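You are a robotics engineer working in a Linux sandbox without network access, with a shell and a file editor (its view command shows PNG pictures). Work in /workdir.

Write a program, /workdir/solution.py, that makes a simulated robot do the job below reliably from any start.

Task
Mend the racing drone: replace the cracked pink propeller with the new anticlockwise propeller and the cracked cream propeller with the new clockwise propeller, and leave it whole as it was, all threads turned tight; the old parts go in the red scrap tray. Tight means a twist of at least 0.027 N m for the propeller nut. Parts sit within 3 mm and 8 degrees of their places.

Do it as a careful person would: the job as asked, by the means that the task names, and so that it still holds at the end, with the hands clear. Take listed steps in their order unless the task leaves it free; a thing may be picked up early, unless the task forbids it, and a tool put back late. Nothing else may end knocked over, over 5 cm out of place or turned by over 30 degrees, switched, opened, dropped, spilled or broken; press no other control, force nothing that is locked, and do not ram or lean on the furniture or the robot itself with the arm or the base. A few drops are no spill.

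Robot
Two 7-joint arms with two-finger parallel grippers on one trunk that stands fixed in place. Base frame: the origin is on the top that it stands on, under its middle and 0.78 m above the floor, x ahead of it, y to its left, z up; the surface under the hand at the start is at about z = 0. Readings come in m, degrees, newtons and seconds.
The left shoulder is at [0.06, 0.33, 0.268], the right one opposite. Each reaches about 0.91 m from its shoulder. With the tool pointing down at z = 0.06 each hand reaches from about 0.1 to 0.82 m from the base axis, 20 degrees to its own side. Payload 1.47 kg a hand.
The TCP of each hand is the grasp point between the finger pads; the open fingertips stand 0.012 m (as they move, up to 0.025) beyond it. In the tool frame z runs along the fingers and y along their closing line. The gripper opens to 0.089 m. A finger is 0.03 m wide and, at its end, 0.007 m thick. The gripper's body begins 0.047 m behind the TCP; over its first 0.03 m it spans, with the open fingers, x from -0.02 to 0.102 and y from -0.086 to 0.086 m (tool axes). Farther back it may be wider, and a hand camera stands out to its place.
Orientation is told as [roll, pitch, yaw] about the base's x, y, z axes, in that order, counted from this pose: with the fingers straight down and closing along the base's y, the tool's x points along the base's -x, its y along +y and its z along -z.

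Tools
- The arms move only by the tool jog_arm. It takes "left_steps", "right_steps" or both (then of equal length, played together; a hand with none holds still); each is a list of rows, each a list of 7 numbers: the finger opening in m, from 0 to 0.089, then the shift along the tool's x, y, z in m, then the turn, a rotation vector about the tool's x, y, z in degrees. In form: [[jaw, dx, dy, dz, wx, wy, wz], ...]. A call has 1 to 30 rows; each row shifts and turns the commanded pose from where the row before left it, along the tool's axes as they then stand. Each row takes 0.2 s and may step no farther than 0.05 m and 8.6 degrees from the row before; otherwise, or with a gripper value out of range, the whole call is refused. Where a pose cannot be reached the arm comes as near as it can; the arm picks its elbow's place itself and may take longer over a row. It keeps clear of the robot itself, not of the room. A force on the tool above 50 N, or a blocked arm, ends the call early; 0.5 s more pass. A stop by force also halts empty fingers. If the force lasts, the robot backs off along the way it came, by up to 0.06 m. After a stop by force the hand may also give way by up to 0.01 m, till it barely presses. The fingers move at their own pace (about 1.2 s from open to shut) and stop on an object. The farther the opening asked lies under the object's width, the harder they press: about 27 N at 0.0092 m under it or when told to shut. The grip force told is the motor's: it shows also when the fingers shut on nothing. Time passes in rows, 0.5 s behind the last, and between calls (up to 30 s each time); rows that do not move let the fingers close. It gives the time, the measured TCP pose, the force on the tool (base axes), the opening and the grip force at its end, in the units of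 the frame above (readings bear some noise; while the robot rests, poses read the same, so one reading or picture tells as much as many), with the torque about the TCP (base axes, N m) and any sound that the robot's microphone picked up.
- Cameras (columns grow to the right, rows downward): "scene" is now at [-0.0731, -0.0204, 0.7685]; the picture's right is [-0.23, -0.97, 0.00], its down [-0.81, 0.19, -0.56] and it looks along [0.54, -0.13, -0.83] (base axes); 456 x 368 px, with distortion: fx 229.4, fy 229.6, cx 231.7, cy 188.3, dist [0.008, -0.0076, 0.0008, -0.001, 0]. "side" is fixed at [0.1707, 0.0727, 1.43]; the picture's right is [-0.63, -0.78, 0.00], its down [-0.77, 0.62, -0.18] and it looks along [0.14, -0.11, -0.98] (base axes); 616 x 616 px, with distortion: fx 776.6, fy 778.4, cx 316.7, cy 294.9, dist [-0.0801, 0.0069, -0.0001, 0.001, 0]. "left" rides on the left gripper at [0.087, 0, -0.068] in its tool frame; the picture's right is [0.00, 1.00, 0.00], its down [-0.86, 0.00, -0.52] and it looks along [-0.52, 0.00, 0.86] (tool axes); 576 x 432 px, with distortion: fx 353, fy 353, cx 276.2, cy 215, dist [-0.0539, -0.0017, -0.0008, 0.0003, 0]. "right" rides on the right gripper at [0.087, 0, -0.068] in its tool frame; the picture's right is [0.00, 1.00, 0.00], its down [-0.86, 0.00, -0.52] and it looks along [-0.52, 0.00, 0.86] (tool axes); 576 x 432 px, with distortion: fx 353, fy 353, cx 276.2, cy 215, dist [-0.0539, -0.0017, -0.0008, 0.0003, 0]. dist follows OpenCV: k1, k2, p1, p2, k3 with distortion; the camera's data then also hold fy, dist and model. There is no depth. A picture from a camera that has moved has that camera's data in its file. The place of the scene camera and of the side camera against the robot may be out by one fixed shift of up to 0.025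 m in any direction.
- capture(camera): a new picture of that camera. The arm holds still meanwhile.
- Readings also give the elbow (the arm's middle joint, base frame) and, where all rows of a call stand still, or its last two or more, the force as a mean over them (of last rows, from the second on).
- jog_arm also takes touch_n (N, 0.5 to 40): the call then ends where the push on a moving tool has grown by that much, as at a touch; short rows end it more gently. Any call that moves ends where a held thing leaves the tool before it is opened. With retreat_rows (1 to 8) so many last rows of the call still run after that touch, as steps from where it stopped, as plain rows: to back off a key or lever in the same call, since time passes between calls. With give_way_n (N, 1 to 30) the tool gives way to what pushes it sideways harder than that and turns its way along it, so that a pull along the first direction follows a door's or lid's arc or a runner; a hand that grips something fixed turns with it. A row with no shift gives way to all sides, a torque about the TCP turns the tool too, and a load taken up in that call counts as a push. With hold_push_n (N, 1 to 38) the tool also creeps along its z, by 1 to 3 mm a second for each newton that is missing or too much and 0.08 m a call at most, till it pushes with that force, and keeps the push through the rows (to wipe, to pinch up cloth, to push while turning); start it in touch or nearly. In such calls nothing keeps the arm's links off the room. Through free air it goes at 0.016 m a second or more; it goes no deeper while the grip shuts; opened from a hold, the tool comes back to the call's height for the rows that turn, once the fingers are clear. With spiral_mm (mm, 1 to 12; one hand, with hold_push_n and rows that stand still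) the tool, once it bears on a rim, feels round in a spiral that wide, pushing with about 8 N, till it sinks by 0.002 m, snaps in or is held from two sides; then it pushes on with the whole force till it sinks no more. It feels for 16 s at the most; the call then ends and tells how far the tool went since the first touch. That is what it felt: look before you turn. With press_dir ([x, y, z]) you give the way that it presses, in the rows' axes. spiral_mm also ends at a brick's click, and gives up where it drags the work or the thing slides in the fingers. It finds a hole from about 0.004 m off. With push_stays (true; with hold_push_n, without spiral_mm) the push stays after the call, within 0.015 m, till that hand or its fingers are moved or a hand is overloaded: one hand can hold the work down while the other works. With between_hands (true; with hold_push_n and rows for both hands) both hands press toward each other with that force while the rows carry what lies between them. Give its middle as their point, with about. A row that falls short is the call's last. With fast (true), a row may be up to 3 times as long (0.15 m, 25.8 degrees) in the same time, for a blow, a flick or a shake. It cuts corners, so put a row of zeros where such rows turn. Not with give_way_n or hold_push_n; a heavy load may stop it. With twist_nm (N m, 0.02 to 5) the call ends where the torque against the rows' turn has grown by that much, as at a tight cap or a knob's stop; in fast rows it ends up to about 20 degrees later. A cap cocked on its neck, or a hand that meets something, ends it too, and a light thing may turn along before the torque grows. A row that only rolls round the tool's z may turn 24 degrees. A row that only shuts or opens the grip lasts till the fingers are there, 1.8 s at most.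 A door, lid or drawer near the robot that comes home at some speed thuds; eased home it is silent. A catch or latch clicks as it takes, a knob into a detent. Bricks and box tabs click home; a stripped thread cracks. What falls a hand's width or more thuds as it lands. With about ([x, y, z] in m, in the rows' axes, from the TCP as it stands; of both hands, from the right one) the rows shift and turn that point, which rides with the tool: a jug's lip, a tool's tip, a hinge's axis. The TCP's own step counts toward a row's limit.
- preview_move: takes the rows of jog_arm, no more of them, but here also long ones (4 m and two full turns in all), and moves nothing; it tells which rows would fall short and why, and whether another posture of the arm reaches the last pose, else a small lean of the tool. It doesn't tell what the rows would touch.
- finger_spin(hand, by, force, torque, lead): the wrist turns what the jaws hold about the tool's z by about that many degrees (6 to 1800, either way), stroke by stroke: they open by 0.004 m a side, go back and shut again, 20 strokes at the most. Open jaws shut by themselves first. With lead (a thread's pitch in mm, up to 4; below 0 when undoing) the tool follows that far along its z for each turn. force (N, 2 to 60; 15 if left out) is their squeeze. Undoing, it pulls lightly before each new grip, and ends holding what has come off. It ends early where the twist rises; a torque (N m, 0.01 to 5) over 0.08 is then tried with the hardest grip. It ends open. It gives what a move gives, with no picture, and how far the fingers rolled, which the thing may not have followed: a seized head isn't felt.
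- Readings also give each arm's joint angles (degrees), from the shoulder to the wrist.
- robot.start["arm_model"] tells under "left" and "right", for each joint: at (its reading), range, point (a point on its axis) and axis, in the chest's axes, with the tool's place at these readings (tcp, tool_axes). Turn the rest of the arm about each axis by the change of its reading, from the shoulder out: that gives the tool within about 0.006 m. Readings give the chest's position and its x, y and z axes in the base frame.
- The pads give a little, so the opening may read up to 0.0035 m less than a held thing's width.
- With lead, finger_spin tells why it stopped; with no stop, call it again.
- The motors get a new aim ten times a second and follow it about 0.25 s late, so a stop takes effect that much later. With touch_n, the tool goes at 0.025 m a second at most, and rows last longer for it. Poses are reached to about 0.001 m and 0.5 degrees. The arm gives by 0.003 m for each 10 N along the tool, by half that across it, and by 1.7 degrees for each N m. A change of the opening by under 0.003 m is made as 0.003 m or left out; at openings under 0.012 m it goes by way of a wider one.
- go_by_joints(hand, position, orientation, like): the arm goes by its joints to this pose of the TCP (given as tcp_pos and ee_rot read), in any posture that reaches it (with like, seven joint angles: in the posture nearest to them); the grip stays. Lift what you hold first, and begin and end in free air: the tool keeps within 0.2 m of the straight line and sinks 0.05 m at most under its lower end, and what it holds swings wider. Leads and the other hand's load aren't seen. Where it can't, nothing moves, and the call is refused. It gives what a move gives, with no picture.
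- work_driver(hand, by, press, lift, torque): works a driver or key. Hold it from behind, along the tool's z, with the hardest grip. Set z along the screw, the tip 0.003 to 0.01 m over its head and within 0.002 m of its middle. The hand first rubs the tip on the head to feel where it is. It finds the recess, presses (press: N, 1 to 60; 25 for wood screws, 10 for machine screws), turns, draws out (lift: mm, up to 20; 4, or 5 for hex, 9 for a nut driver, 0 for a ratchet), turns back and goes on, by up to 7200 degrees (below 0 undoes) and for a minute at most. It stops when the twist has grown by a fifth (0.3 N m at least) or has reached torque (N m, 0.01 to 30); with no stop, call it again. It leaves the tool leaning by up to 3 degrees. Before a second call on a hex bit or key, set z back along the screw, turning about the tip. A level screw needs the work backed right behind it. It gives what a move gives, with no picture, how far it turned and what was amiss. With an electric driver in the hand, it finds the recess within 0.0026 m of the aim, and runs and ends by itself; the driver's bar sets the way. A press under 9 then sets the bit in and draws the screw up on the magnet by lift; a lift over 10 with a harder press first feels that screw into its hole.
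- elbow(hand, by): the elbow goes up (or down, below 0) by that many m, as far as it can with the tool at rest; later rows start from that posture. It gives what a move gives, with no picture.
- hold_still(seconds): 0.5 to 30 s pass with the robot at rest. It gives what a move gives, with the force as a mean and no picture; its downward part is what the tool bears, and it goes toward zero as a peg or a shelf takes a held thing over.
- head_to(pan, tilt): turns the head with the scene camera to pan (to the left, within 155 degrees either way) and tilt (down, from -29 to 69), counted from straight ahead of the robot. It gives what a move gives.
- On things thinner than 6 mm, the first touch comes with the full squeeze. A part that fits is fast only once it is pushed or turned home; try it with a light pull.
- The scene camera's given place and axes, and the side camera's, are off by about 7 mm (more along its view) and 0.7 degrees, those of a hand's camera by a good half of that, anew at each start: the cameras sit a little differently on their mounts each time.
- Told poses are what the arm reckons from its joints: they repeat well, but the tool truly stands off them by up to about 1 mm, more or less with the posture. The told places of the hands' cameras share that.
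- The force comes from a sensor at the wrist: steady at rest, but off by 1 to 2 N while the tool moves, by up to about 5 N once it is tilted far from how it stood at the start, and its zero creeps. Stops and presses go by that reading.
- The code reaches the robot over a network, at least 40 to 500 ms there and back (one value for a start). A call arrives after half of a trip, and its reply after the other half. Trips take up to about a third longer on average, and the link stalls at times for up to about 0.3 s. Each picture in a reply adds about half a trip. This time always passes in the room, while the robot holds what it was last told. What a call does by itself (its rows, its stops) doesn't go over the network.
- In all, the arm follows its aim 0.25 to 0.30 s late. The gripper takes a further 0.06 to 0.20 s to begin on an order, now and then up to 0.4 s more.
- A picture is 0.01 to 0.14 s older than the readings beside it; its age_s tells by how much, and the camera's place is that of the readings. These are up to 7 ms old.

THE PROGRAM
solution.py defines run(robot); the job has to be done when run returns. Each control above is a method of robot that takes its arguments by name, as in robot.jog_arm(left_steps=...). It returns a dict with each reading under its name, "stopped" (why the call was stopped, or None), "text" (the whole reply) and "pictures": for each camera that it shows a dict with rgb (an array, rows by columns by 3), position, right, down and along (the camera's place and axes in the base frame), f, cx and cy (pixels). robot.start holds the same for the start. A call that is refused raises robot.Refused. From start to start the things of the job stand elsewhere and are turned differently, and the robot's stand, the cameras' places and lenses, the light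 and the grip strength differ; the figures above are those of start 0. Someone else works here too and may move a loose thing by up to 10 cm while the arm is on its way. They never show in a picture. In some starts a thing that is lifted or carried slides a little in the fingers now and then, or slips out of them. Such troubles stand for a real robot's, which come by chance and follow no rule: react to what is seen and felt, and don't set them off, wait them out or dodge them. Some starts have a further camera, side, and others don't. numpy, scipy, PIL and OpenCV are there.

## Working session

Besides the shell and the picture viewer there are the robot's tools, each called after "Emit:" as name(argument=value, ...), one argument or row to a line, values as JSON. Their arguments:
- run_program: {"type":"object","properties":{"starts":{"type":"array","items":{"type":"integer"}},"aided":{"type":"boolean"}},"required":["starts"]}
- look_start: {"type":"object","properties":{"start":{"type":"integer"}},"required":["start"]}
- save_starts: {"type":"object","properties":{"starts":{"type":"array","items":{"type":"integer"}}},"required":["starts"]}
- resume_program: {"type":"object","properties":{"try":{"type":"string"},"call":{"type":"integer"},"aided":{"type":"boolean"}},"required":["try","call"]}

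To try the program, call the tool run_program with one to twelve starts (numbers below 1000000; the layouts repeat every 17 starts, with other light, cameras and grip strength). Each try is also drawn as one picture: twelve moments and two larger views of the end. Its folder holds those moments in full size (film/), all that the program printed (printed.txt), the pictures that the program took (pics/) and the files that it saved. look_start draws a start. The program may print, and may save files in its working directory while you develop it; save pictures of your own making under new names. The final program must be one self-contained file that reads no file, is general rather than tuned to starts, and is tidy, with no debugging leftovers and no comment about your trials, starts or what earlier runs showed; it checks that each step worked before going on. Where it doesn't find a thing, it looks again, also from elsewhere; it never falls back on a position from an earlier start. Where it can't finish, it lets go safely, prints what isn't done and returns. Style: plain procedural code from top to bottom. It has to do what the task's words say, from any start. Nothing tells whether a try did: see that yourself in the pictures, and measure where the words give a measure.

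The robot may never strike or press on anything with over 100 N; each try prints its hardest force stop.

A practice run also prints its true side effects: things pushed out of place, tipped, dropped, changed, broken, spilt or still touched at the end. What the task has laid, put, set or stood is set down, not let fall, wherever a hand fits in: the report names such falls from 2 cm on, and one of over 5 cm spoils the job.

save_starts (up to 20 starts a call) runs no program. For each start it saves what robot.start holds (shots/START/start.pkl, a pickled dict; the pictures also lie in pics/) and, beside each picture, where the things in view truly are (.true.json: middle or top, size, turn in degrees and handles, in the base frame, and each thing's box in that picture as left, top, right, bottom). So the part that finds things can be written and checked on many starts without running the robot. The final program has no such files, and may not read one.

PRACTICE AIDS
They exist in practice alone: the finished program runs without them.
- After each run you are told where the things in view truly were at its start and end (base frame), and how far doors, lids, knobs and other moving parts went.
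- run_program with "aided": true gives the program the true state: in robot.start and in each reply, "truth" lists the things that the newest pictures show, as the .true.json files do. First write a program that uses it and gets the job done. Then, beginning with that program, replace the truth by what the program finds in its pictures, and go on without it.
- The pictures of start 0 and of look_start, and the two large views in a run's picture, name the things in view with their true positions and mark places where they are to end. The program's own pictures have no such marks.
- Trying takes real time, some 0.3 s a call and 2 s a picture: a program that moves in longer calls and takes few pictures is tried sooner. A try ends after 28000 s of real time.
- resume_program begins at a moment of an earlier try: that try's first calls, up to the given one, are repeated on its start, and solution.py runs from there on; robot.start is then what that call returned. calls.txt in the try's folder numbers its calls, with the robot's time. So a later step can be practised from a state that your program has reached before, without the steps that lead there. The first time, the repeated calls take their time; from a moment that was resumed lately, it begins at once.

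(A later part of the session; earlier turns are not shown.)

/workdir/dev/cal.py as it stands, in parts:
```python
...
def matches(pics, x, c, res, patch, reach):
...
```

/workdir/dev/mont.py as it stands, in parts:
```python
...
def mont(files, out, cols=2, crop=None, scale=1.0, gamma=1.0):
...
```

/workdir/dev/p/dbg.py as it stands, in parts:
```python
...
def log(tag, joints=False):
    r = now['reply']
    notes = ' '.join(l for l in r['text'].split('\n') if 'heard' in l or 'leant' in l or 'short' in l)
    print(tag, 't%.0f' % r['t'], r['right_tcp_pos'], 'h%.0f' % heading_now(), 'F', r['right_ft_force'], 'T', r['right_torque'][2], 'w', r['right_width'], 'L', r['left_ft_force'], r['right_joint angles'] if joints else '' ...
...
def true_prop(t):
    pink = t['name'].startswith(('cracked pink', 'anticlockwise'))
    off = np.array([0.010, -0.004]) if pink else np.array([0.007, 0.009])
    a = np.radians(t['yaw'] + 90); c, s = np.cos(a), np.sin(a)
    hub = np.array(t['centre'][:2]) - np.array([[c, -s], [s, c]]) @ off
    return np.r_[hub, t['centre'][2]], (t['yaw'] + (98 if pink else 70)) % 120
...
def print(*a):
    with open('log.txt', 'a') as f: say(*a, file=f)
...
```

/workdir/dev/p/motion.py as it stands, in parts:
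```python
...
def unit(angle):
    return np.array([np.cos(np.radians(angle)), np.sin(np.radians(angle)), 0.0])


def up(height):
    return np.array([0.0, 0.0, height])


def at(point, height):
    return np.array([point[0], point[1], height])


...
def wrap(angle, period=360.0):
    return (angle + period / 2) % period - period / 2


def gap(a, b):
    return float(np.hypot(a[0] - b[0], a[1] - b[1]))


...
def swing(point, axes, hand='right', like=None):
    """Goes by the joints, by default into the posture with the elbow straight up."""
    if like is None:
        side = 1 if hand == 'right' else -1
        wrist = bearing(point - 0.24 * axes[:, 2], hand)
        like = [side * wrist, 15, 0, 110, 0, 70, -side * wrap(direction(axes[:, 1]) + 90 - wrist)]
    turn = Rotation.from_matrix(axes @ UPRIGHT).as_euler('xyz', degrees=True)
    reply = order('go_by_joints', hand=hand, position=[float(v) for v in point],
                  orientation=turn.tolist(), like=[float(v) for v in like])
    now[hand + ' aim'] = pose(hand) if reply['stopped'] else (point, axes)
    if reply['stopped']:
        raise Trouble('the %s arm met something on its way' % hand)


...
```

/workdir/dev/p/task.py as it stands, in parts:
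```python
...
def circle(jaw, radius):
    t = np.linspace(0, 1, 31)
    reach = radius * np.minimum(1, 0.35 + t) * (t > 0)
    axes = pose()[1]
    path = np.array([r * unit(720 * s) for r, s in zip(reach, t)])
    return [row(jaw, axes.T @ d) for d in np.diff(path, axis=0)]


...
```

```bash
cd /workdir; f(){ sed -e 's/stopped in row \([0-9]*\) (right hand): the /S\1 /' -e 's/ L \[[^]]*\]//' runs/036_start$1/log.txt | cut -c1-${2:-100}; }; f 125 200 | grep -B3 -A1 'parked' | tail -5; grep -h -e '^pressed' runs/036*/log.txt | sed -e 's/stopped in row \([0-9]*\) (right hand): the force on the tool changed by as muc*/S\1 /' -e 's/ L \[[^]]*\]//'; grep -h 'shaft top' runs/036*/log.txt | awk '{printf "%s ", $6}'; echo; grep -h '^parked' runs/036*/log.txt | awk '{printf "%s ", $5}'; echo;  grep -h '^nut down' runs/036*/log.txt | awk '{printf "%s ", $6}'; echo; f 126 200 | grep -A14 -e '^beside' | tail -15; python dev/mont.py runs/036_start125/*nutheld_cream* runs/036_start125/*nutdown_cream* runs/036_start125/*_nut_cream* runs/036_start129/*failed* -c 4 --crop 140 130 440 400 -s 1.4
```

```text
   pull 0.1
lifted t523 [0.3436, -0.3367, 0.0852] h-37 F [0.0, 0.3, -0.2] T 0.02 w 0.0081   
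      [('propeller nu', [0.343, -0.336, 0.064], 23.0, [0.06, 0.067], 1), ('cracked crea', [0.345, -0.326, 0.035], -63.0, [0.031, 0.039], 0), ('front left m', [0.343, -0.337, 0.022], 25.1, None, None)]
parked t528 [0.4156, -0.4353, 0.0301] h-82 F [0.0, 0.2, 0.2] T 0.02 w 0.0081  S7 force on the tool changed by as muc 
      [('propeller nu', [0.415, -0.434, 0.007], -19.0, [0.003, 0.01], 0)]
pressed t267 [0.4767, -0.234, 0.0628] h-82 F [-1.4, -0.7, 1.9] T 0.0 w 0.0104  S25  heard: snap
pressed t653 [0.3466, -0.2422, 0.063] h-78 F [-0.2, 0.3, 1.9] T 0.01 w 0.0099  S25  heard: snap
pressed t264 [0.4755, -0.3339, 0.0631] h264 F [-1.2, 0.2, 3.0] T 0.0 w 0.0105  S26  heard: snap
pressed t672 [0.3395, -0.3364, 0.064] h264 F [-0.1, 0.0, 0.2] T 0.01 w 0.0109  S23  heard: snap
pressed t252 [0.4764, -0.2356, 0.0633] h-82 F [0.3, -0.1, 0.6] T 0.0 w 0.0107  S25  heard: snap
pressed t601 [0.3425, -0.2421, 0.063] h-78 F [-0.2, 0.7, 2.2] T 0.0 w 0.01  S25  heard: snap
pressed t259 [0.4256, -0.2842, 0.0631] h-88 F [0.8, 0.7, 2.0] T 0.0 w 0.0108  S24  heard: snap
pressed t330 [0.4289, -0.2354, 0.0632] h-80 F [-0.6, -1.2, 2.8] T 0.0 w 0.0108  S26  heard: snap
pressed t1001 [0.2973, -0.2408, 0.063] h-74 F [-1.3, 0.8, 2.7] T 0.0 w 0.0103  S25  heard: snap
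pressed t247 [0.474, -0.2331, 0.0633] h-82 F [0.8, 0.3, 0.3] T 0.01 w 0.0101  S25  heard: snap
pressed t617 [0.3441, -0.2377, 0.0632] h-77 F [0.3, 0.6, 0.4] T 0.01 w 0.0104  S24  heard: snap
pressed t255 [0.4775, -0.3332, 0.0639] h264 F [0.0, 0.5, 1.5] T 0.01 w 0.0109  S25  heard: snap
pressed t614 [0.3458, -0.3371, 0.0637] h263 F [-1.5, -0.6, 2.2] T 0.01 w 0.0109  S24  heard: snap
pressed t377 [0.4759, -0.2841, 0.0645] h-89 F [-0.8, -0.6, 3.6] T 0.0 w 0.0095  S25  
pressed t1128 [0.3429, -0.2887, 0.0635] h-87 F [-1.5, 0.3, 3.6] T 0.0 w 0.0112  S24  heard: snap
pressed t277 [0.4274, -0.1836, 0.0633] h-73 F [-0.6, -0.2, 0.6] T 0.0 w 0.0105  S23  heard: snap
pressed t636 [0.2961, -0.1887, 0.0631] h-64 F [-1.6, -0.4, 1.0] T 0.0 w 0.0097  S24  heard: snap
pressed t247 [0.4753, -0.2355, 0.0542] h-82 F [-0.2, 0.2, -0.1] T 0.0 w 0.0109   
0.0709] 0.0708] 0.0708] 0.0709] 0.0709] 0.0711] 0.0712] 0.071] 0.0708] 0.0709] 0.0709] 0.071] 0.071] 0.071] 0.0714] 0.0711] 0.071] 0.071] 0.0711] 
0.0303] 0.03] 0.03] 0.0299] 0.03] 0.0299] 0.0305] 0.0301] 0.0301] 0.0299] 0.0299] 0.0301] 0.0301] 0.0302] 0.0303] 0.0301] 0.03] 0.0302] 
0.0692] 0.0736] 0.0729] 0.0689] 0.069] 0.0664] 0.0738] 0.0733] 0.0731] 0.0736] 0.0729] 0.0735] 0.0709] 0.0692] 0.0736] 0.069] 0.0692] 
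beside t1066 [0.3328, -0.3371, 0.0638] h-24 F [-0.2, 0.6, 0.7] T -0.01 w 0.0791 [2.3, -19.6, -4.5, 167.9, -3.0, 31.7, 24.3]  
      [('front left m', [0.342, -0.289, 0.022], 20.6, None, None)]
      [('clockwise pr', [0.35, -0.298, 0.057], 173.0, [0.052, 0.061], 0), ('front left m', [0.342, -0.289, 0.022], 20.6, None, None)]
down t1074 [0.3326, -0.3114, 0.0582] h-24 F [-0.1, 0.3, 1.2] T 0.0 w 0.0791  S9 force on the tool changed by as muc 
circled t1082 [0.3341, -0.3115, 0.0582] h-24 F [-0.5, 0.7, 0.6] T -0.01 w 0.0791   
      [('clockwise pr', [0.35, -0.297, 0.056], 173.0, [0.051, 0.061], 1), ('front left m', [0.342, -0.289, 0.022], 18.5, None, None)]
down t1089 [0.3326, -0.3112, 0.0583] h-24 F [-0.4, 0.5, 1.0] T 0.0 w 0.0791  S8 force on the tool changed by as muc 
circled t1096 [0.3337, -0.3119, 0.0582] h-24 F [0.1, 0.1, 2.6] T -0.02 w 0.0791   
      [('clockwise pr', [0.35, -0.296, 0.056], 173.0, [0.051, 0.061], 1), ('front left m', [0.342, -0.289, 0.022], -40.4, None, None)]
down t1105 [0.3322, -0.3117, 0.0478] h-24 F [-0.2, 0.6, 0.4] T -0.01 w 0.0791   
on shaft t1107 [0.3323, -0.3118, 0.0487] h-24 F [-0.4, 0.9, 0.6] T 0.0 w 0.0791   
      [('clockwise pr', [0.35, -0.297, 0.041], 173.0, [0.036, 0.046], 1), ('front left m', [0.342, -0.289, 0.022], -40.2, None, None)]
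      [('clockwise pr', [0.35, -0.297, 0.036], 173.0, [0.032, 0.04], 0), ('front left m', [0.342, -0.289, 0.022], -40.2, None, None)]
      [('clockwise pr', [0.35, -0.297, 0.036], 173.0, [0.032, 0.04], 0), ('front left m', [0.342, -0.289, 0.022], -40.2, None, None)]
press jaw t1122 [0.3422, -0.2889, 0.0819] h-86 F [-0.3, 0.7, 0.5] T 0.0 w 0.0109   
```

View /workdir/view/m.png

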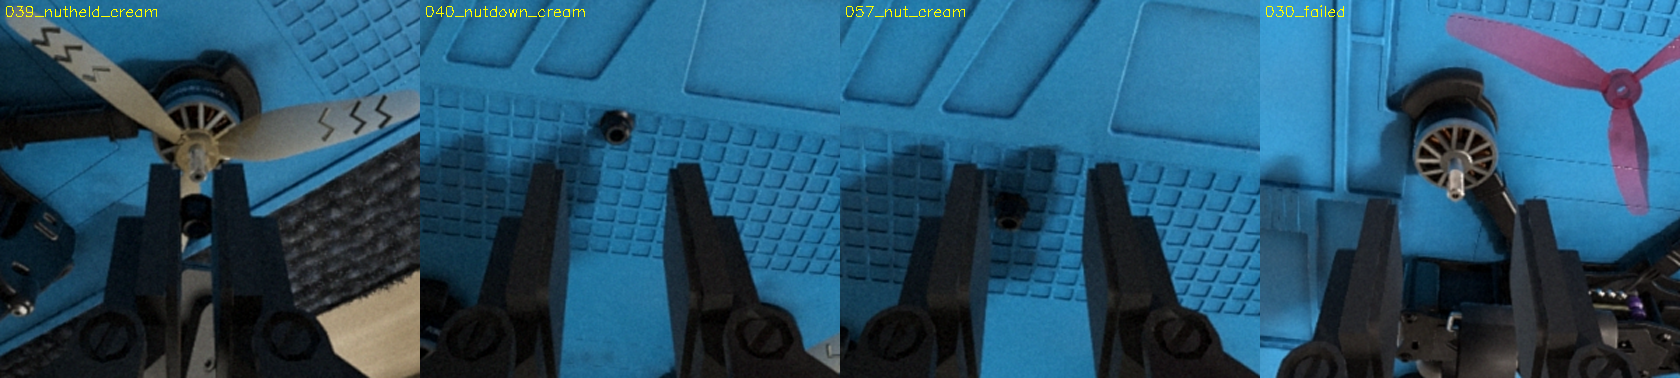

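```bash
cd /workdir; mkdir -p dev/q; cat > dev/q/see0.py <<'EOF'


# ---------------------------------------------------------------- pictures

def placed(picture, offset):
    """The picture with its camera shifted and turned by offset (m and radians, camera axes)."""
    axes = np.column_stack([picture['right'], picture['down'], picture['along']])
    return dict(picture, eye=picture['position'] + axes @ offset[:3],
                axes=axes @ Rotation.from_rotvec(offset[3:]).as_matrix())


def pixels(picture, points):
    seen = (np.asarray(points) - picture['eye']) @ picture['axes']
    depth = np.maximum(seen[..., 2], 1e-3)
    x, y = seen[..., 0] / depth, seen[..., 1] / depth
    k1, k2, p1, p2, k3 = picture['dist']
    r = np.minimum(x * x + y * y, 2.5)
    bend = 1 + r * (k1 + r * (k2 + r * k3))
    u = x * bend + 2 * p1 * x * y + p2 * (r + 2 * x * x)
    v = y * bend + 2 * p2 * x * y + p1 * (r + 2 * y * y)
    return np.stack([picture['f'] * u + picture['cx'], picture['fy'] * v + picture['cy']], -1)


def colours(picture, points):
    """The picture's colours at a grid of points; black outside the picture."""
    where = pixels(picture, points).astype(np.float32)
    return cv2.remap(picture['rgb'], where[..., 0], where[..., 1], cv2.INTER_LINEAR).astype(np.float32)


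def square(half, pitch):
    """A level grid of points round the origin, indexed by x and y."""
    line = np.arange(-round(half / pitch), round(half / pitch) + 1) * pitch
    return np.stack(np.meshgrid(line, line, [0.0], indexing='ij'), -1)[:, :, 0]


def blur(image, sigma):
    return cv2.GaussianBlur(image, (0, 0), sigma)


def summit(score, points):
    """The point of the highest score, refined between the grid's points."""
    i, j = np.unravel_index(np.argmax(score[1:-1, 1:-1]), np.subtract(score.shape, 2))
    point = points[i + 1, j + 1].copy()
    for (a, b, c), step in ((score[i:i + 3, j + 1], points[1, 0]), (score[i + 1, j:j + 3], points[0, 1])):
        point += (step - points[0, 0]) * np.clip((a - c) / min(2 * (a - 2 * b + c), -1e-9), -1, 1)
    return point


def find_wheel(picture, guess, reach):
    """The middle of a motor's twelve-spoked top, and how well it matches."""
    pitch, size = 0.0003, 50
    points = at(guess, WHEEL) + square(reach + size * pitch, pitch)
    grey = np.log(blur(colours(picture, points).min(-1), 0.8) + 12)
    grey -= blur(grey, 4)
    grey /= np.sqrt(blur(grey ** 2, 8) + 0.01)
    x, y, _ = np.moveaxis(square(size * pitch, pitch), -1, 0)
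    radius, angle = np.hypot(x, y), np.degrees(np.arctan2(y, x))
    best = -1
    for turn in range(0, 30, 3):
        spokes = np.abs(radius * np.radians(wrap(angle - turn, 30))) < 0.0007
        shape = blur(((spokes | (radius > 0.0122)) & (radius < 0.0134)).astype(np.float32), 1.2)
        shape = (shape - blur(shape, 4)) * (radius > 0.007)
        best = np.maximum(best, cv2.matchTemplate(grey, shape.astype(np.float32), cv2.TM_CCORR_NORMED))
    return summit(best, points[size:-size, size:-size]), float(best.max())
EOF
cat > dev/w1.py <<'EOF'
import glob,pickle,sys,time
exec(open('dev/p/motion.py').read()); WHEEL=0.031
exec(open('dev/q/see0.py').read())
from scipy.optimize import least_squares
def load(f):
    p=pickle.load(open(f,'rb'))
    for k in ('position','right','down','along'): p[k]=np.array(p[k])
    return p
def truth(p,name,near=None):
    t=[t for t in p['truth'] if t['name']==name and 'centre' in t and (near is None or gap(t['centre'],near)<0.03)]
    return t
def calib(run,verbose=False):
    pics=[load(f) for f in sorted(glob.glob(run+'/*_cal*.pkl'))]
    M=at([t for p in pics for t in truth(p,'front left motor')][0]['centre'],WHEEL)
    off=np.zeros(6); c=M.copy()
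    for reach in (0.012,0.003):
        found=[find_wheel(placed(p,off),c,reach) for p in pics]
        uv=[pixels(placed(p,off),f[0]) for p,f in zip(pics,found)]
        def res(x):
            out=[]
            for p,q in zip(pics,uv):
                pp=placed(p,x[:6]); P=at(x[6:],WHEEL)
                out+=list((pixels(pp,P)-q)*np.linalg.norm(P-pp['eye'])/pp['f']/0.0004)
            return np.r_[out,x[:3]/0.005,x[3:6]/0.008]
        s=least_squares(res,np.r_[off,c[:2]],loss='soft_l1',x_scale=0.001)
        off=s.x[:6]; c=at(s.x[6:],WHEEL)
        if verbose: print(run[-8:],'sc',np.round([f[1] for f in found],2),'off',np.round(off[:3]*1e3,1),np.round(np.degrees(off[3:]),2),'c',np.round((c-M)[:2]*1e3,1),'res',np.round(np.hypot(*s.fun[:-6].reshape(-1,2).T)*.4,1))
    return off
if __name__=='__main__':
    offs={}
    for run in sorted(glob.glob('runs/03[056]_*')):
        offs[run]=calib(run,True)
    pickle.dump(offs,open('dev/offs.pkl','wb'))
EOF
time python dev/w1.py | awk 'NR%2==0 || NR<6'
```

```text
0_start0 sc [0.41 0.3  0.43 0.35 0.3  0.41 0.4  0.47] off [-0.8 -0.   3.9] [ 0.    0.19 -0.09] c [0.5 0.8] res [0.1 0.2 0.2 0.2 0.1 0.1 0.1 0. ]
0_start0 sc [0.43 0.34 0.5  0.39 0.34 0.46 0.45 0.51] off [-0.9 -0.   3.7] [-0.01  0.17 -0.04] c [0.4 0.8] res [0.1 0.2 0.2 0.2 0.1 0.1 0.  0.1]
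start103 sc [0.47 0.33 0.38 0.37 0.34 0.43 0.44 0.51] off [ 3.5 -1.2 -8.4] [ 0.02 -0.08 -0.43] c [0.4 1. ] res [0.1 0.4 0.1 0.1 0.3 0.  0.3 0.2]
start103 sc [0.45 0.35 0.5  0.38 0.35 0.45 0.48 0.5 ] off [ 3.4 -1.2 -8.4] [ 0.01 -0.06 -0.42] c [0.5 1. ] res [0.1 0.4 0.2 0.1 0.2 0.1 0.2 0.1]
start106 sc [0.4  0.32 0.33 0.35 0.31 0.42 0.42 0.49] off [ 3.   0.9 -7. ] [-0.13  0.2   0.14] c [-0.4 -1.1] res [0.1 0.3 0.3 0.3 0.1 0.1 0.1 0.2]
start106 sc [0.38 0.31 0.44 0.37 0.31 0.45 0.42 0.46] off [ 3.2  0.8 -7. ] [-0.14  0.17  0.09] c [-0.2 -1.2] res [0.1 0.1 0.4 0.2 0.1 0.1 0.1 0. ]
start109 sc [0.44 0.36 0.48 0.36 0.36 0.47 0.5  0.5 ] off [-3.   6.5 -2. ] [ 0.01 -0.34  0.16] c [-0.3 -0.1] res [0.3 0.2 0.3 0.3 0.2 0.1 0.1 0.3]
start113 sc [0.37 0.32 0.42 0.37 0.32 0.45 0.44 0.44] off [ -3.5  -0.9 -10.2] [-0.16  0.06 -0.03] c [ 0.7 -0.9] res [0.2 0.1 0.3 0.3 0.1 0.3 0.1 0.6]
start119 sc [0.42 0.34 0.44 0.38 0.36 0.46 0.46 0.49] off [ 1.6  4.3 -7.7] [ 0.43 -0.04  0.01] c [-0.3 -1.5] res [0.2 0.1 0.1 0.2 0.1 0.2 0.1 0. ]
start120 sc [0.41 0.3  0.46 0.35 0.35 0.41 0.46 0.47] off [-1.4  2.3 -4.5] [-0.22  0.25  0.06] c [ 0.8 -0.3] res [0.2 0.1 0.3 0.1 0.2 0.1 0.2 0.1]
start121 sc [0.33 0.29 0.38 0.36 0.32 0.4  0.39 0.43] off [-1.2  0.7  1.7] [ 0.12 -0.23 -0.27] c [ 0.1 -1. ] res [0.2 0.5 0.3 0.4 0.2 0.1 0.1 0.2]
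start122 sc [0.44 0.37 0.52 0.36 0.34 0.46 0.48 0.52] off [-4.   0.7 -5.8] [0.11 0.01 0.09] c [-1.  -0.6] res [0.  0.2 0.1 0.1 0.2 0.1 0.1 0. ]
start123 sc [0.41 0.34 0.43 0.38 0.34 0.46 0.44 0.47] off [-0.1  2.6  2.3] [ 0.15 -0.1  -0.18] c [-1.4  0.4] res [0.2 0.1 0.3 0.1 0.2 0.1 0.1 0.2]
start124 sc [0.44 0.35 0.49 0.4  0.35 0.48 0.46 0.51] off [ 1.8  0.7 -2.7] [-0.11 -0.11  0.12] c [-0.7 -0.8] res [0.1 0.1 0.1 0.1 0.1 0.1 0.2 0.2]
start125 sc [0.44 0.34 0.51 0.34 0.36 0.45 0.48 0.48] off [-1.5  5.7 -3.9] [-0.11  0.13  0.14] c [-1.2 -0.8] res [0.1 0.1 0.1 0.4 0.1 0.2 0.1 0.2]
start126 sc [0.37 0.32 0.44 0.35 0.33 0.45 0.43 0.43] off [ 1.2 -1.4 -8.2] [-0.24 -0.25 -0.06] c [-1.   0.4] res [0.3 0.4 0.1 0.5 0.2 0.2 0.1 0.2]
start127 sc [0.44 0.36 0.38 0.4  0.38 0.51 0.48 0.49] off [ 0.8 -0.3 -4.4] [-0.33 -0.1   0.21] c [-1.2  0.9] res [0.3 0.2 0.7 0.2 0.1 0.  0.1 0.1]
start129 sc [0.42 0.33 0.49 0.36 0.36 0.46 0.44 0.48] off [-1.1 -4.5 -9.8] [-0.38 -0.21 -0.22] c [0.6 0.8] res [0.5 0.2 0.2 0.1 0.4 0.1 0.2 0.2]
real	0m4.881s
user	0m4.694s
sys	0m0.307s
```

```bash
cd /workdir; cat > dev/w2.py <<'EOF'
exec(open('dev/w1.py').read().split("if __name__")[0])
offs=pickle.load(open('dev/offs.pkl','rb'))
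for run in list(offs)[::2]:
    pics=[placed(load(f),offs[run]) for f in sorted(glob.glob(run+'/*_cal*.pkl'))]
    M=at([t for p in pics for t in truth(p,'front left motor')][0]['centre'],WHEEL)
    c=np.mean([find_wheel(p,M,0.004)[0] for p in pics],0)
    best=[]
    for z in np.arange(0.044,0.054,0.00025):
        g=at(c,z)+square(0.004,0.0001)
        im=np.mean([np.log(colours(p,g).mean(-1)+10) for p in pics[1:7]],0)
        d=(blur(im,10)-blur(im,4))[25:-25,25:-25]
        best.append((d.max(),z,np.round((summit(d,g[25:-25,25:-25])-c)[:2]*1e3,2)))
    print(run[-8:],max(best,key=lambda b:b[0]))
EOF
python dev/w2.py
```

```text
0_start0 (np.float32(0.48599195), np.float64(0.0495), array([-0.05,  0.02]))
start106 (np.float32(0.37045097), np.float64(0.0495), array([0.03, 0.03]))
start113 (np.float32(0.2603922), np.float64(0.0495), array([-0.11,  0.03]))
start120 (np.float32(0.60442996), np.float64(0.0495), array([ 0.1 , -0.06]))
start122 (np.float32(0.5241327), np.float64(0.0495), array([-0.01, -0.01]))
start124 (np.float32(0.43272305), np.float64(0.0495), array([-0.05,  0.07]))
start126 (np.float32(0.297575), np.float64(0.0495), array([ 0.06, -0.1 ]))
start129 (np.float32(0.47521305), np.float64(0.0495), array([ 0.14, -0.11]))
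```

```bash
cd /workdir; sed -i 's/WHEEL=0.031/WHEEL=0.0283/' dev/w1.py; python dev/w1.py >/dev/null; cat > dev/w3.py <<'EOF'
exec(open('dev/w1.py').read().split("if __name__")[0])
sys.path.insert(0,'dev'); from mont import mont
exec(open('dev/p/dbg.py').read().split("def things")[1].split("def brief")[0].join(['def things','']))
offs=pickle.load(open('dev/offs.pkl','rb'))
ims=[]
def rot(g,a): return g@Rotation.from_euler('z',a,degrees=True).as_matrix().T
for tag,name in (('stand_pink','anticlockwise propeller'),('_new_pink','anticlockwise propeller'),('stand_cream','clockwise propeller'),('_new_cream','clockwise propeller')):
  for run in ('runs/036_start119','runs/036_start123','runs/036_start125','runs/036_start126','runs/036_start127'):
    p=placed(load(glob.glob(run+'/*'+tag+'.pkl')[0]),offs[run])
    t=[t for t in truth(p,name) if t['centre'][2]<0.03][0]
    hub,b=true_prop(t)
    g=hub+rot(square(0.08,0.0005),b)
    im=colours(p,g).astype(np.uint8).transpose(1,0,2)[::-1,:,::-1].copy()
    for k in range(3):
        for r in (0.02,0.035,0.05,0.065):
            q=r*unit(120*k)/0.0005; cv2.circle(im,(int(160+q[0]),int(160-q[1])),1,(0,255,0),-1)
    ims.append(im)
mont(ims,'view/m.png',5)
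EOF
python dev/w3.py
```

```text
(no output)
```

View /workdir/view/m.png

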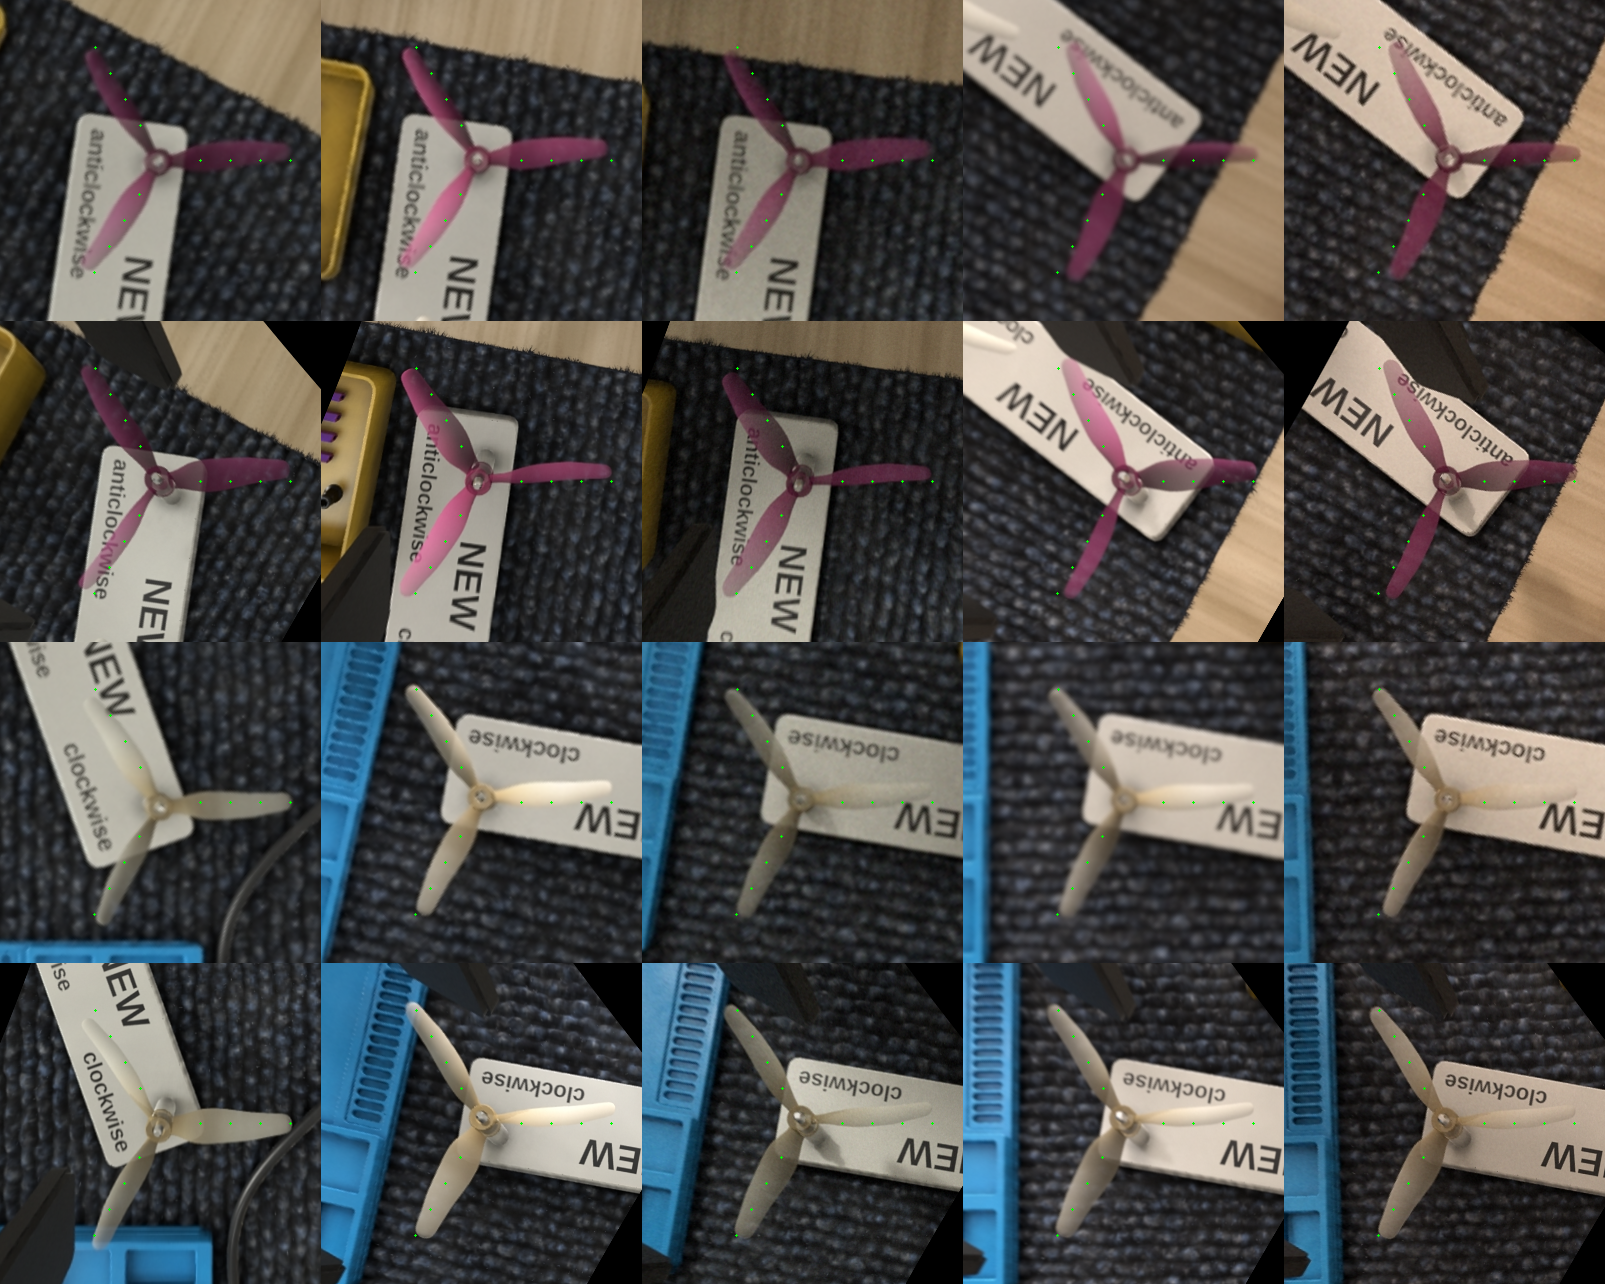

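```bash
cd /workdir; cat > dev/common.py <<'EOF'
exec(open('dev/w1.py').read().split("if __name__")[0])
sys.path.insert(0,'dev'); from mont import mont
exec(open('dev/p/dbg.py').read().split("def things")[1].split("def brief")[0].join(['def things','']))
offs=pickle.load(open('dev/offs.pkl','rb'))
def rot(g,a): return g@Rotation.from_euler('z',a,degrees=True).as_matrix().T
def pics(pattern,runs='runs/03[056]_*'):
    for run in sorted(glob.glob(runs)):
        for f in sorted(glob.glob(run+'/*'+pattern+'.pkl')):
            p=load(f); p['name']=run[-3:]+'/'+f.split('/')[-1][:-4]
            yield placed(p,offs[run] if 'scene' not in f else np.zeros(6))
def show(p,g,label=None):
    im=colours(p,g).astype(np.uint8).transpose(1,0,2)[::-1,:,::-1].copy()
    cv2.putText(im,label or p['name'],(2,10),0,0.35,(0,255,255),1)
    return im
EOF
cat > dev/w4.py <<'EOF'
exec(open('dev/common.py').read())
ims=[]
for tag,name in (('_new_pink','anticlockwise propeller'),('_down_pink','anticlockwise propeller'),('newover_pink','anticlockwise propeller'),('_new_cream','clockwise propeller'),('_down_cream','clockwise propeller'),('newover_cream','clockwise propeller')):
  n=0
  for p in pics(tag,'runs/036_*'):
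    tcp=np.array(p['reading']['right_tcp_pos'])
    t=[t for t in truth(p,name) if gap(t['centre'],tcp)<0.05]
    if not t or n>=8: continue
    n+=1
    hub,b=true_prop(t[0])
    ims.append(show(p,hub+up(0.004)+square(0.015,0.00015)))
mont(ims,'view/m.png',8)
EOF
python dev/w4.py
```

```text
(no output)
```

View /workdir/view/m.png

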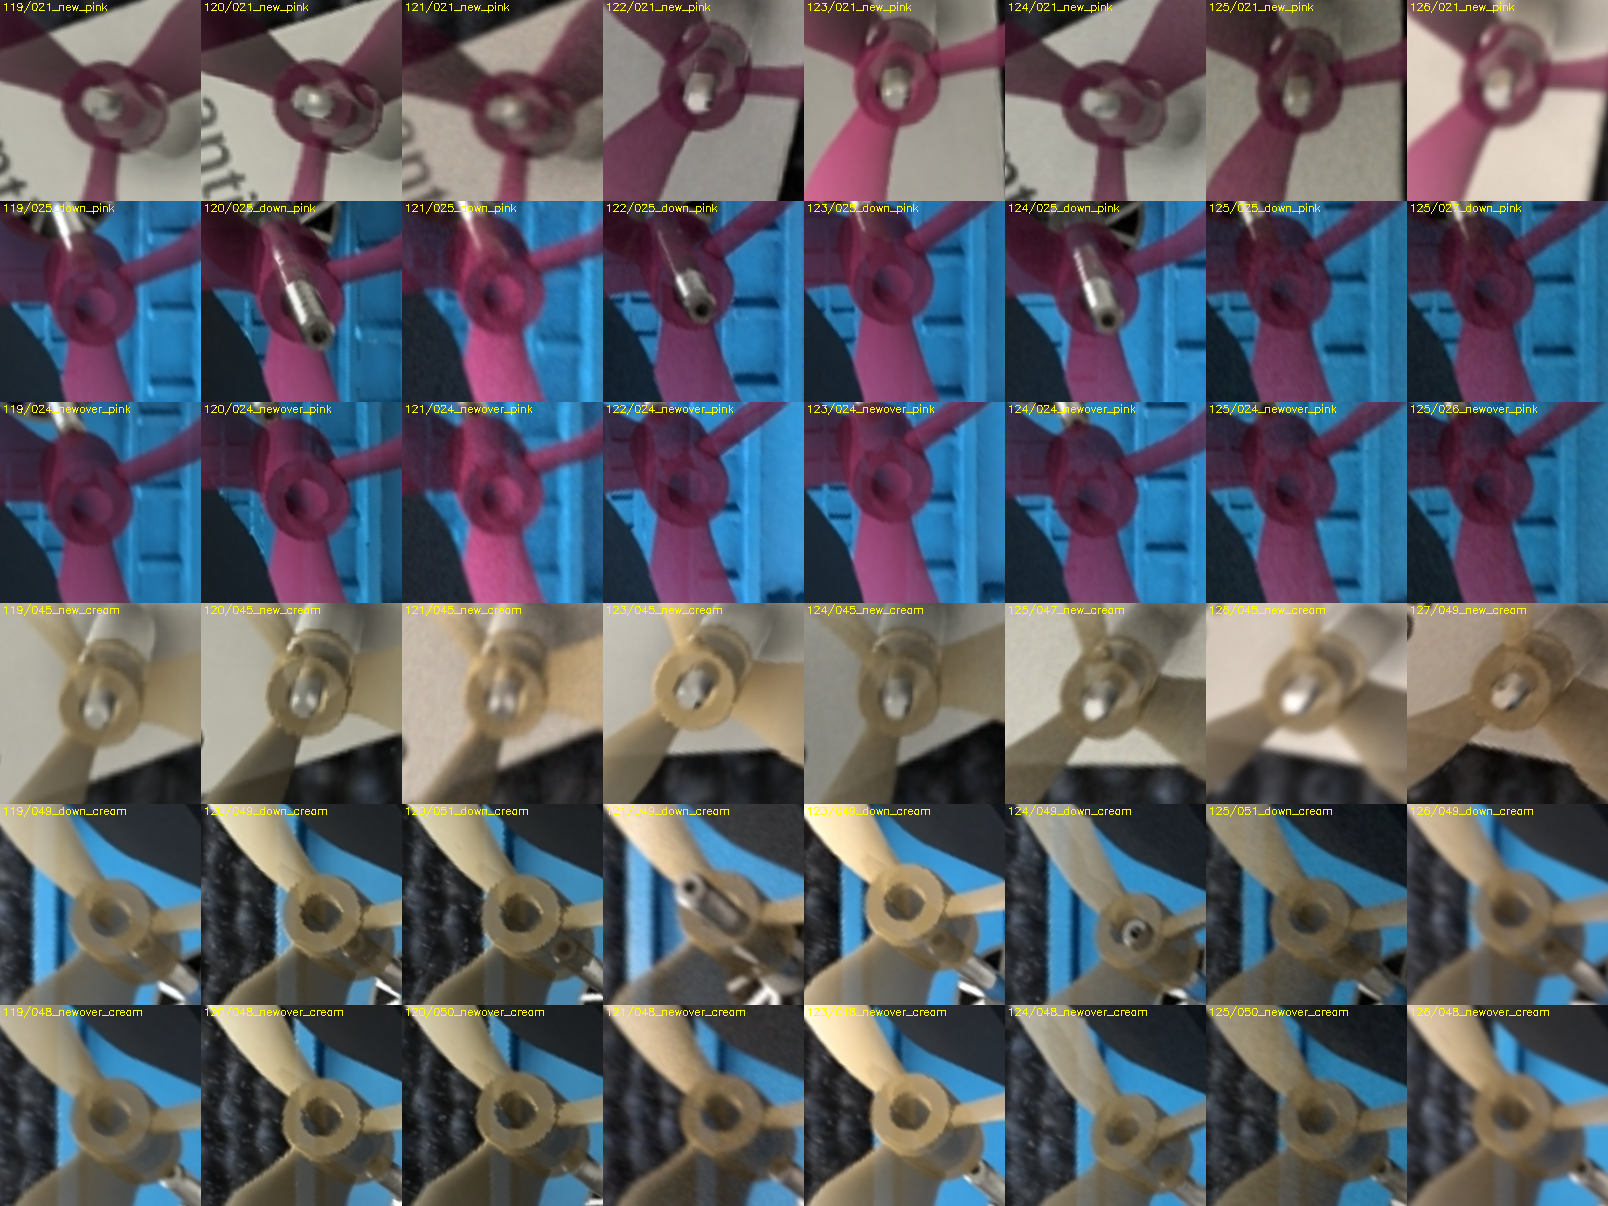

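```bash
cd /workdir; cat > dev/q/see1.py <<'EOF'


def shifted(image, shift):
    """The image read at a place that lies off by shift (in grid steps along x and y)."""
    matrix = np.float32([[1, 0, -shift[1]], [0, 1, -shift[0]]])
    return cv2.warpAffine(image, matrix, image.shape[1::-1], borderMode=cv2.BORDER_REPLICATE)


def tint(image, kind):
    """How much each colour looks like that of a pink or a cream blade."""
    red, green, blue = np.moveaxis(np.log(image + 15), -1, 0)
    if kind == 'pink':
        return np.clip(np.minimum(red - green, 2.5 * (blue - green) + 0.1), 0, 0.3)
    yellow = np.minimum(red, green) - blue
    gaudy = np.clip(4 * np.maximum(yellow - 0.5, red - green - 0.25), 0, 1)
    return (np.clip(yellow + 0.15, 0, 0.5) + 0.15 * np.clip(red - 4, 0, 2)) * (1 - gaudy)


def find_propeller(picture, kind, guess, reach):
    """Hub, direction of a blade and score of the best three-bladed star at the height of guess."""
    pitch = 0.001 if reach < 0.04 else 0.002
    size = round(0.07 / pitch)
    points = guess + square(reach + size * pitch, pitch)
    image = blur(tint(blur(colours(picture, points), 0.6), kind), 0.002 / pitch)
    angles = np.arange(0, 360, 3 if reach < 0.04 else 6)
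    blades = []
    for angle in angles:
        aside = 0.010 * unit(angle + 90) / pitch
        ridge = np.tanh((image - np.maximum(shifted(image, aside), shifted(image, -aside))) / 0.12)
        blade = np.mean([shifted(ridge, r * unit(angle) / pitch) for r in np.linspace(0.018, 0.058, 7)], 0)
        blades.append(blade[size:-size, size:-size])
    blades = np.reshape(blades, (3, -1, *blades[0].shape))
    score = 0.75 * blades.mean(0) + 0.25 * np.sort(blades, 0)[1]
    best = int(np.argmax(score.max((1, 2))))
    a, b, c = (score[(best + k) % len(score)].max() for k in (-1, 0, 1))
    blade = angles[best] + angles[1] * (a - c) / min(2 * (a - 2 * b + c), -1e-9)
    return summit(score[best], points[size:-size, size:-size]), float(blade), float(b)


def find_hub(picture, guess, reach):
    """The middle of a hub's top, by its rim and its bore, and how well it matches."""
    pitch, size = 0.0002, 36
    points = guess + square(reach + size * pitch, pitch)
    along_x, along_y = np.gradient(blur(np.log(colours(picture, points) + 15), 1.5), axis=(0, 1))
    strength = (along_x ** 2 + along_y ** 2).sum(-1) + 0.0004
    edges = np.dstack([(along_x ** 2 - along_y ** 2).sum(-1), 2 * (along_x * along_y).sum(-1)]) / strength[..., None] ** 0.8
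    x, y, _ = np.moveaxis(square(size * pitch, pitch), -1, 0)
    radius, angle = np.hypot(x, y), np.arctan2(y, x)
    rings = sum(np.exp(-((radius - r) / 0.0003) ** 2) for r in HUB_R)
    shape = np.dstack([rings * np.cos(2 * angle), rings * np.sin(2 * angle)]) / rings.sum()
    score = cv2.matchTemplate(edges.astype(np.float32), shape.astype(np.float32), cv2.TM_CCORR)
    return summit(score, points[size:-size, size:-size]), float(score.max())
EOF
cat >> dev/common.py <<'EOF'
HUB_R=(0.0029,0.006)
exec(open('dev/q/see1.py').read())
NAMES = {'pink': ('cracked pink propeller', 'anticlockwise propeller'), 'cream': ('cracked cream propeller', 'clockwise propeller')}
MOTOR = {'pink': 'rear left motor', 'cream': 'front left motor'}
def stats(name,rows):
    a=np.array(rows); print(name,len(a),'mean',np.round(a.mean(0),2),'sd',np.round(a.std(0),2),'min',np.round(a.min(0),2),'max',np.round(a.max(0),2))
np.set_printoptions(linewidth=250,suppress=True)
EOF
cat > dev/w5.py <<'EOF'
exec(open('dev/common.py').read())
for kind in ('pink','cream'):
  for tag,which,reach in (('stand_',1,0.2),('_new_',1,0.02),('newheld_',1,0.02),('newover_',1,0.02),('before_',0,0.003),('_old_',0,0.003),('oldheld_',0,0.02),('_pressed_',1,0.003),('fallen_',1,0.03),('scrapped_',0,0.03)):
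    rows=[];t0=time.time()
    for p in pics(tag+kind):
        tcp=np.array(p['reading']['right_tcp_pos'])
        t=[t for t in truth(p,NAMES[kind][which]) if (t['centre'][2]<0.03 if tag=='stand_' else gap(t['centre'],tcp)<0.05)]
        if not t: continue
        hub,b=true_prop(t[0])
        h,a,s=find_propeller(p,kind,hub+(np.array([.03,-.05,0]) if reach>.1 else 0),reach)
        rows.append([*(h-hub)[:2]*1e3,wrap(a-b,120),s])
        if gap(h,hub)>0.005 or abs(wrap(a-b-3,120))>7: print('   BAD',p['name'],np.round(rows[-1],2))
    if rows: stats(tag+kind+' %.2fs'%((time.time()-t0)/len(rows)),rows)
EOF
python dev/w5.py
```

```text
   BAD 121/020_stand_pink [-5.78 -0.64  1.05  0.89]
   BAD 123/020_stand_pink [-5.74  1.73  1.41  0.93]
   BAD 125/020_stand_pink [-5.38  1.36  3.44  0.87]
   BAD 126/020_stand_pink [-4.24  3.72  2.02  0.83]
   BAD 127/020_stand_pink [-3.95  3.96  3.1   0.7 ]
stand_pink 0.24s 14 mean [-4.23  1.58  2.01  0.86] sd [0.89 1.32 0.66 0.07] min [-5.78 -0.64  1.05  0.7 ] max [-2.96  3.96  3.44  0.94]
   BAD 119/021_new_pink [-5.69  0.23  1.12  0.94]
   BAD 121/021_new_pink [-5.64 -1.12  1.57  0.9 ]
   BAD 124/021_new_pink [-6.12  0.34  1.99  0.95]
   BAD 125/021_new_pink [-5.58  0.31  2.43  0.94]
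   BAD 126/021_new_pink [-5.37  2.1   2.57  0.95]
   BAD 127/021_new_pink [-4.62  3.01  2.04  0.86]
   BAD 129/021_new_pink [-5.14  1.17  2.01  0.9 ]
_new_pink 0.17s 14 mean [-4.7   1.24  1.96  0.93] sd [0.92 1.1  0.42 0.03] min [-6.12 -1.12  1.12  0.86] max [-2.7   3.01  2.57  0.96]
   BAD rt0/022_newheld_pink [-7.48  1.21 -1.34  0.85]
   BAD 103/016_newheld_pink [-5.48  1.42  1.77  0.91]
   BAD 119/022_newheld_pink [-6.29 -0.16  2.01  0.9 ]
   BAD 120/022_newheld_pink [-6.87 -0.44  2.57  0.86]
   BAD 121/022_newheld_pink [-7.94 -1.43  1.86  0.87]
   BAD 124/022_newheld_pink [-6.57 -0.49  3.24  0.9 ]
   BAD 129/022_newheld_pink [-5.96  1.58 -0.09  0.76]
newheld_pink 0.17s 14 mean [-4.89  0.4   2.12  0.89] sd [2.06 1.03 1.28 0.05] min [-7.94 -1.43 -1.34  0.76] max [-0.28  1.91  3.74  0.96]
   BAD rt0/024_newover_pink [ 5.39 -5.97 -0.99  0.66]
   BAD 103/017_newover_pink [ 3.2  -4.79  4.09  0.59]
   BAD 119/024_newover_pink [ 2.04 -7.28  3.76  0.79]
   BAD 120/024_newover_pink [ 7.01 -6.22  1.22  0.82]
   BAD 121/024_newover_pink [ 3.9  -5.97  3.15  0.81]
   BAD 124/024_newover_pink [ 1.93 -6.27  4.24  0.7 ]
newover_pink 0.17s 16 mean [-0.32 -2.73  3.17  0.78] sd [3.56 2.81 1.34 0.08] min [-4.69 -7.28 -0.99  0.59] max [7.01 0.78 4.35 0.9 ]
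before_pink 0.11s 15 mean [-2.8   2.62  1.39  0.79] sd [0.34 0.41 0.49 0.04] min [-3.    1.77  0.76  0.71] max [-1.97  3.    2.51  0.88]
_old_pink 0.12s 11 mean [-2.98  0.74  2.79  0.82] sd [0.06 0.91 0.53 0.05] min [-3.   -0.69  1.51  0.73] max [-2.8   2.04  3.42  0.92]
   BAD 119/017_oldheld_pink [-3.88 -4.16  3.75  0.84]
   BAD 124/017_oldheld_pink [-4.13 -2.94  3.91  0.79]
   BAD 125/017_oldheld_pink [-4.01 -3.62  4.29  0.79]
oldheld_pink 0.17s 11 mean [-2.86 -1.88  3.93  0.84] sd [1.04 1.25 0.25 0.05] min [-4.13 -4.16  3.41  0.76] max [-0.96 -0.24  4.29  0.92]
   BAD 129/029_pressed_pink [-3.    3.   27.98  0.4 ]
_pressed_pink 0.12s 11 mean [-1.25 -0.83  4.13  0.77] sd [2.03 2.   7.57 0.13] min [-3.   -3.    0.24  0.4 ] max [ 2.55  3.   27.98  0.87]
fallen_pink 0.21s 3 mean [-1.22 -0.9   2.33  0.89] sd [2.11 1.63 0.24 0.02] min [-2.88 -2.97  2.13  0.86] max [1.76 1.03 2.67 0.92]
scrapped_pink 0.21s 11 mean [1.87 2.83 2.23 0.96] sd [1.19 0.66 0.65 0.01] min [-0.3   1.37  0.67  0.92] max [3.5  3.57 3.14 0.97]
   BAD 109/019_stand_cream [ 92.21 -45.63 -54.33   0.51]
   BAD 121/044_stand_cream [-4.59 -2.58  6.14  0.5 ]
   BAD 126/044_stand_cream [-168.71  108.76   -4.03    0.58]
stand_cream 0.23s 11 mean [-9.6   4.35 -2.11  0.57] sd [57.25 35.35 16.71  0.05] min [-168.71  -45.63  -54.33    0.5 ] max [ 92.21 108.76   6.14   0.67]
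_new_cream 0.17s 11 mean [-2.29 -0.91  2.37  0.73] sd [0.89 1.   0.44 0.04] min [-3.48 -2.77  1.54  0.69] max [-0.59  0.78  3.06  0.84]
   BAD 120/046_newheld_cream [10.83  3.93 -7.92  0.38]
newheld_cream 0.17s 11 mean [ 0.51 -0.98  1.07  0.58] sd [3.59 1.68 3.04 0.12] min [-2.64 -2.64 -7.92  0.38] max [10.83  3.93  3.61  0.78]
   BAD 109/023_newover_cream [-0.78  5.21  3.1   0.73]
newover_cream 0.18s 14 mean [-2.56  1.47  1.99  0.88] sd [1.37 1.36 0.85 0.08] min [-4.26  0.1   0.16  0.73] max [-0.28  5.21  3.28  0.97]
before_cream 0.12s 9 mean [-2.01  0.83  2.05  0.94] sd [1.28 1.17 0.37 0.03] min [-3.   -0.99  1.59  0.91] max [1.15 2.28 2.62 0.99]
_old_cream 0.12s 8 mean [-2.48  0.75  2.33  0.92] sd [0.48 0.88 0.68 0.03] min [-3.   -0.59  0.89  0.87] max [-1.66  1.86  3.23  0.97]
oldheld_cream 0.17s 8 mean [-3.64  0.57  2.37  0.91] sd [0.74 0.66 0.33 0.03] min [-4.83 -0.37  1.77  0.83] max [-2.65  1.51  2.95  0.95]
_pressed_cream 0.12s 8 mean [-0.42  1.71  1.92  0.9 ] sd [0.89 0.69 0.65 0.05] min [-1.93  0.44  0.96  0.83] max [0.92 2.47 3.   0.98]
fallen_cream 0.21s 3 mean [0.85 2.13 4.65 0.98] sd [0.49 0.55 0.15 0.01] min [0.49 1.46 4.44 0.96] max [1.54 2.8  4.78 0.98]
scrapped_cream 0.21s 8 mean [-1.96 -0.32  2.36  1.  ] sd [0.92 0.9  0.59 0.  ] min [-3.79 -1.48  1.74  0.99] max [-0.48  1.06  3.6   1.  ]
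```

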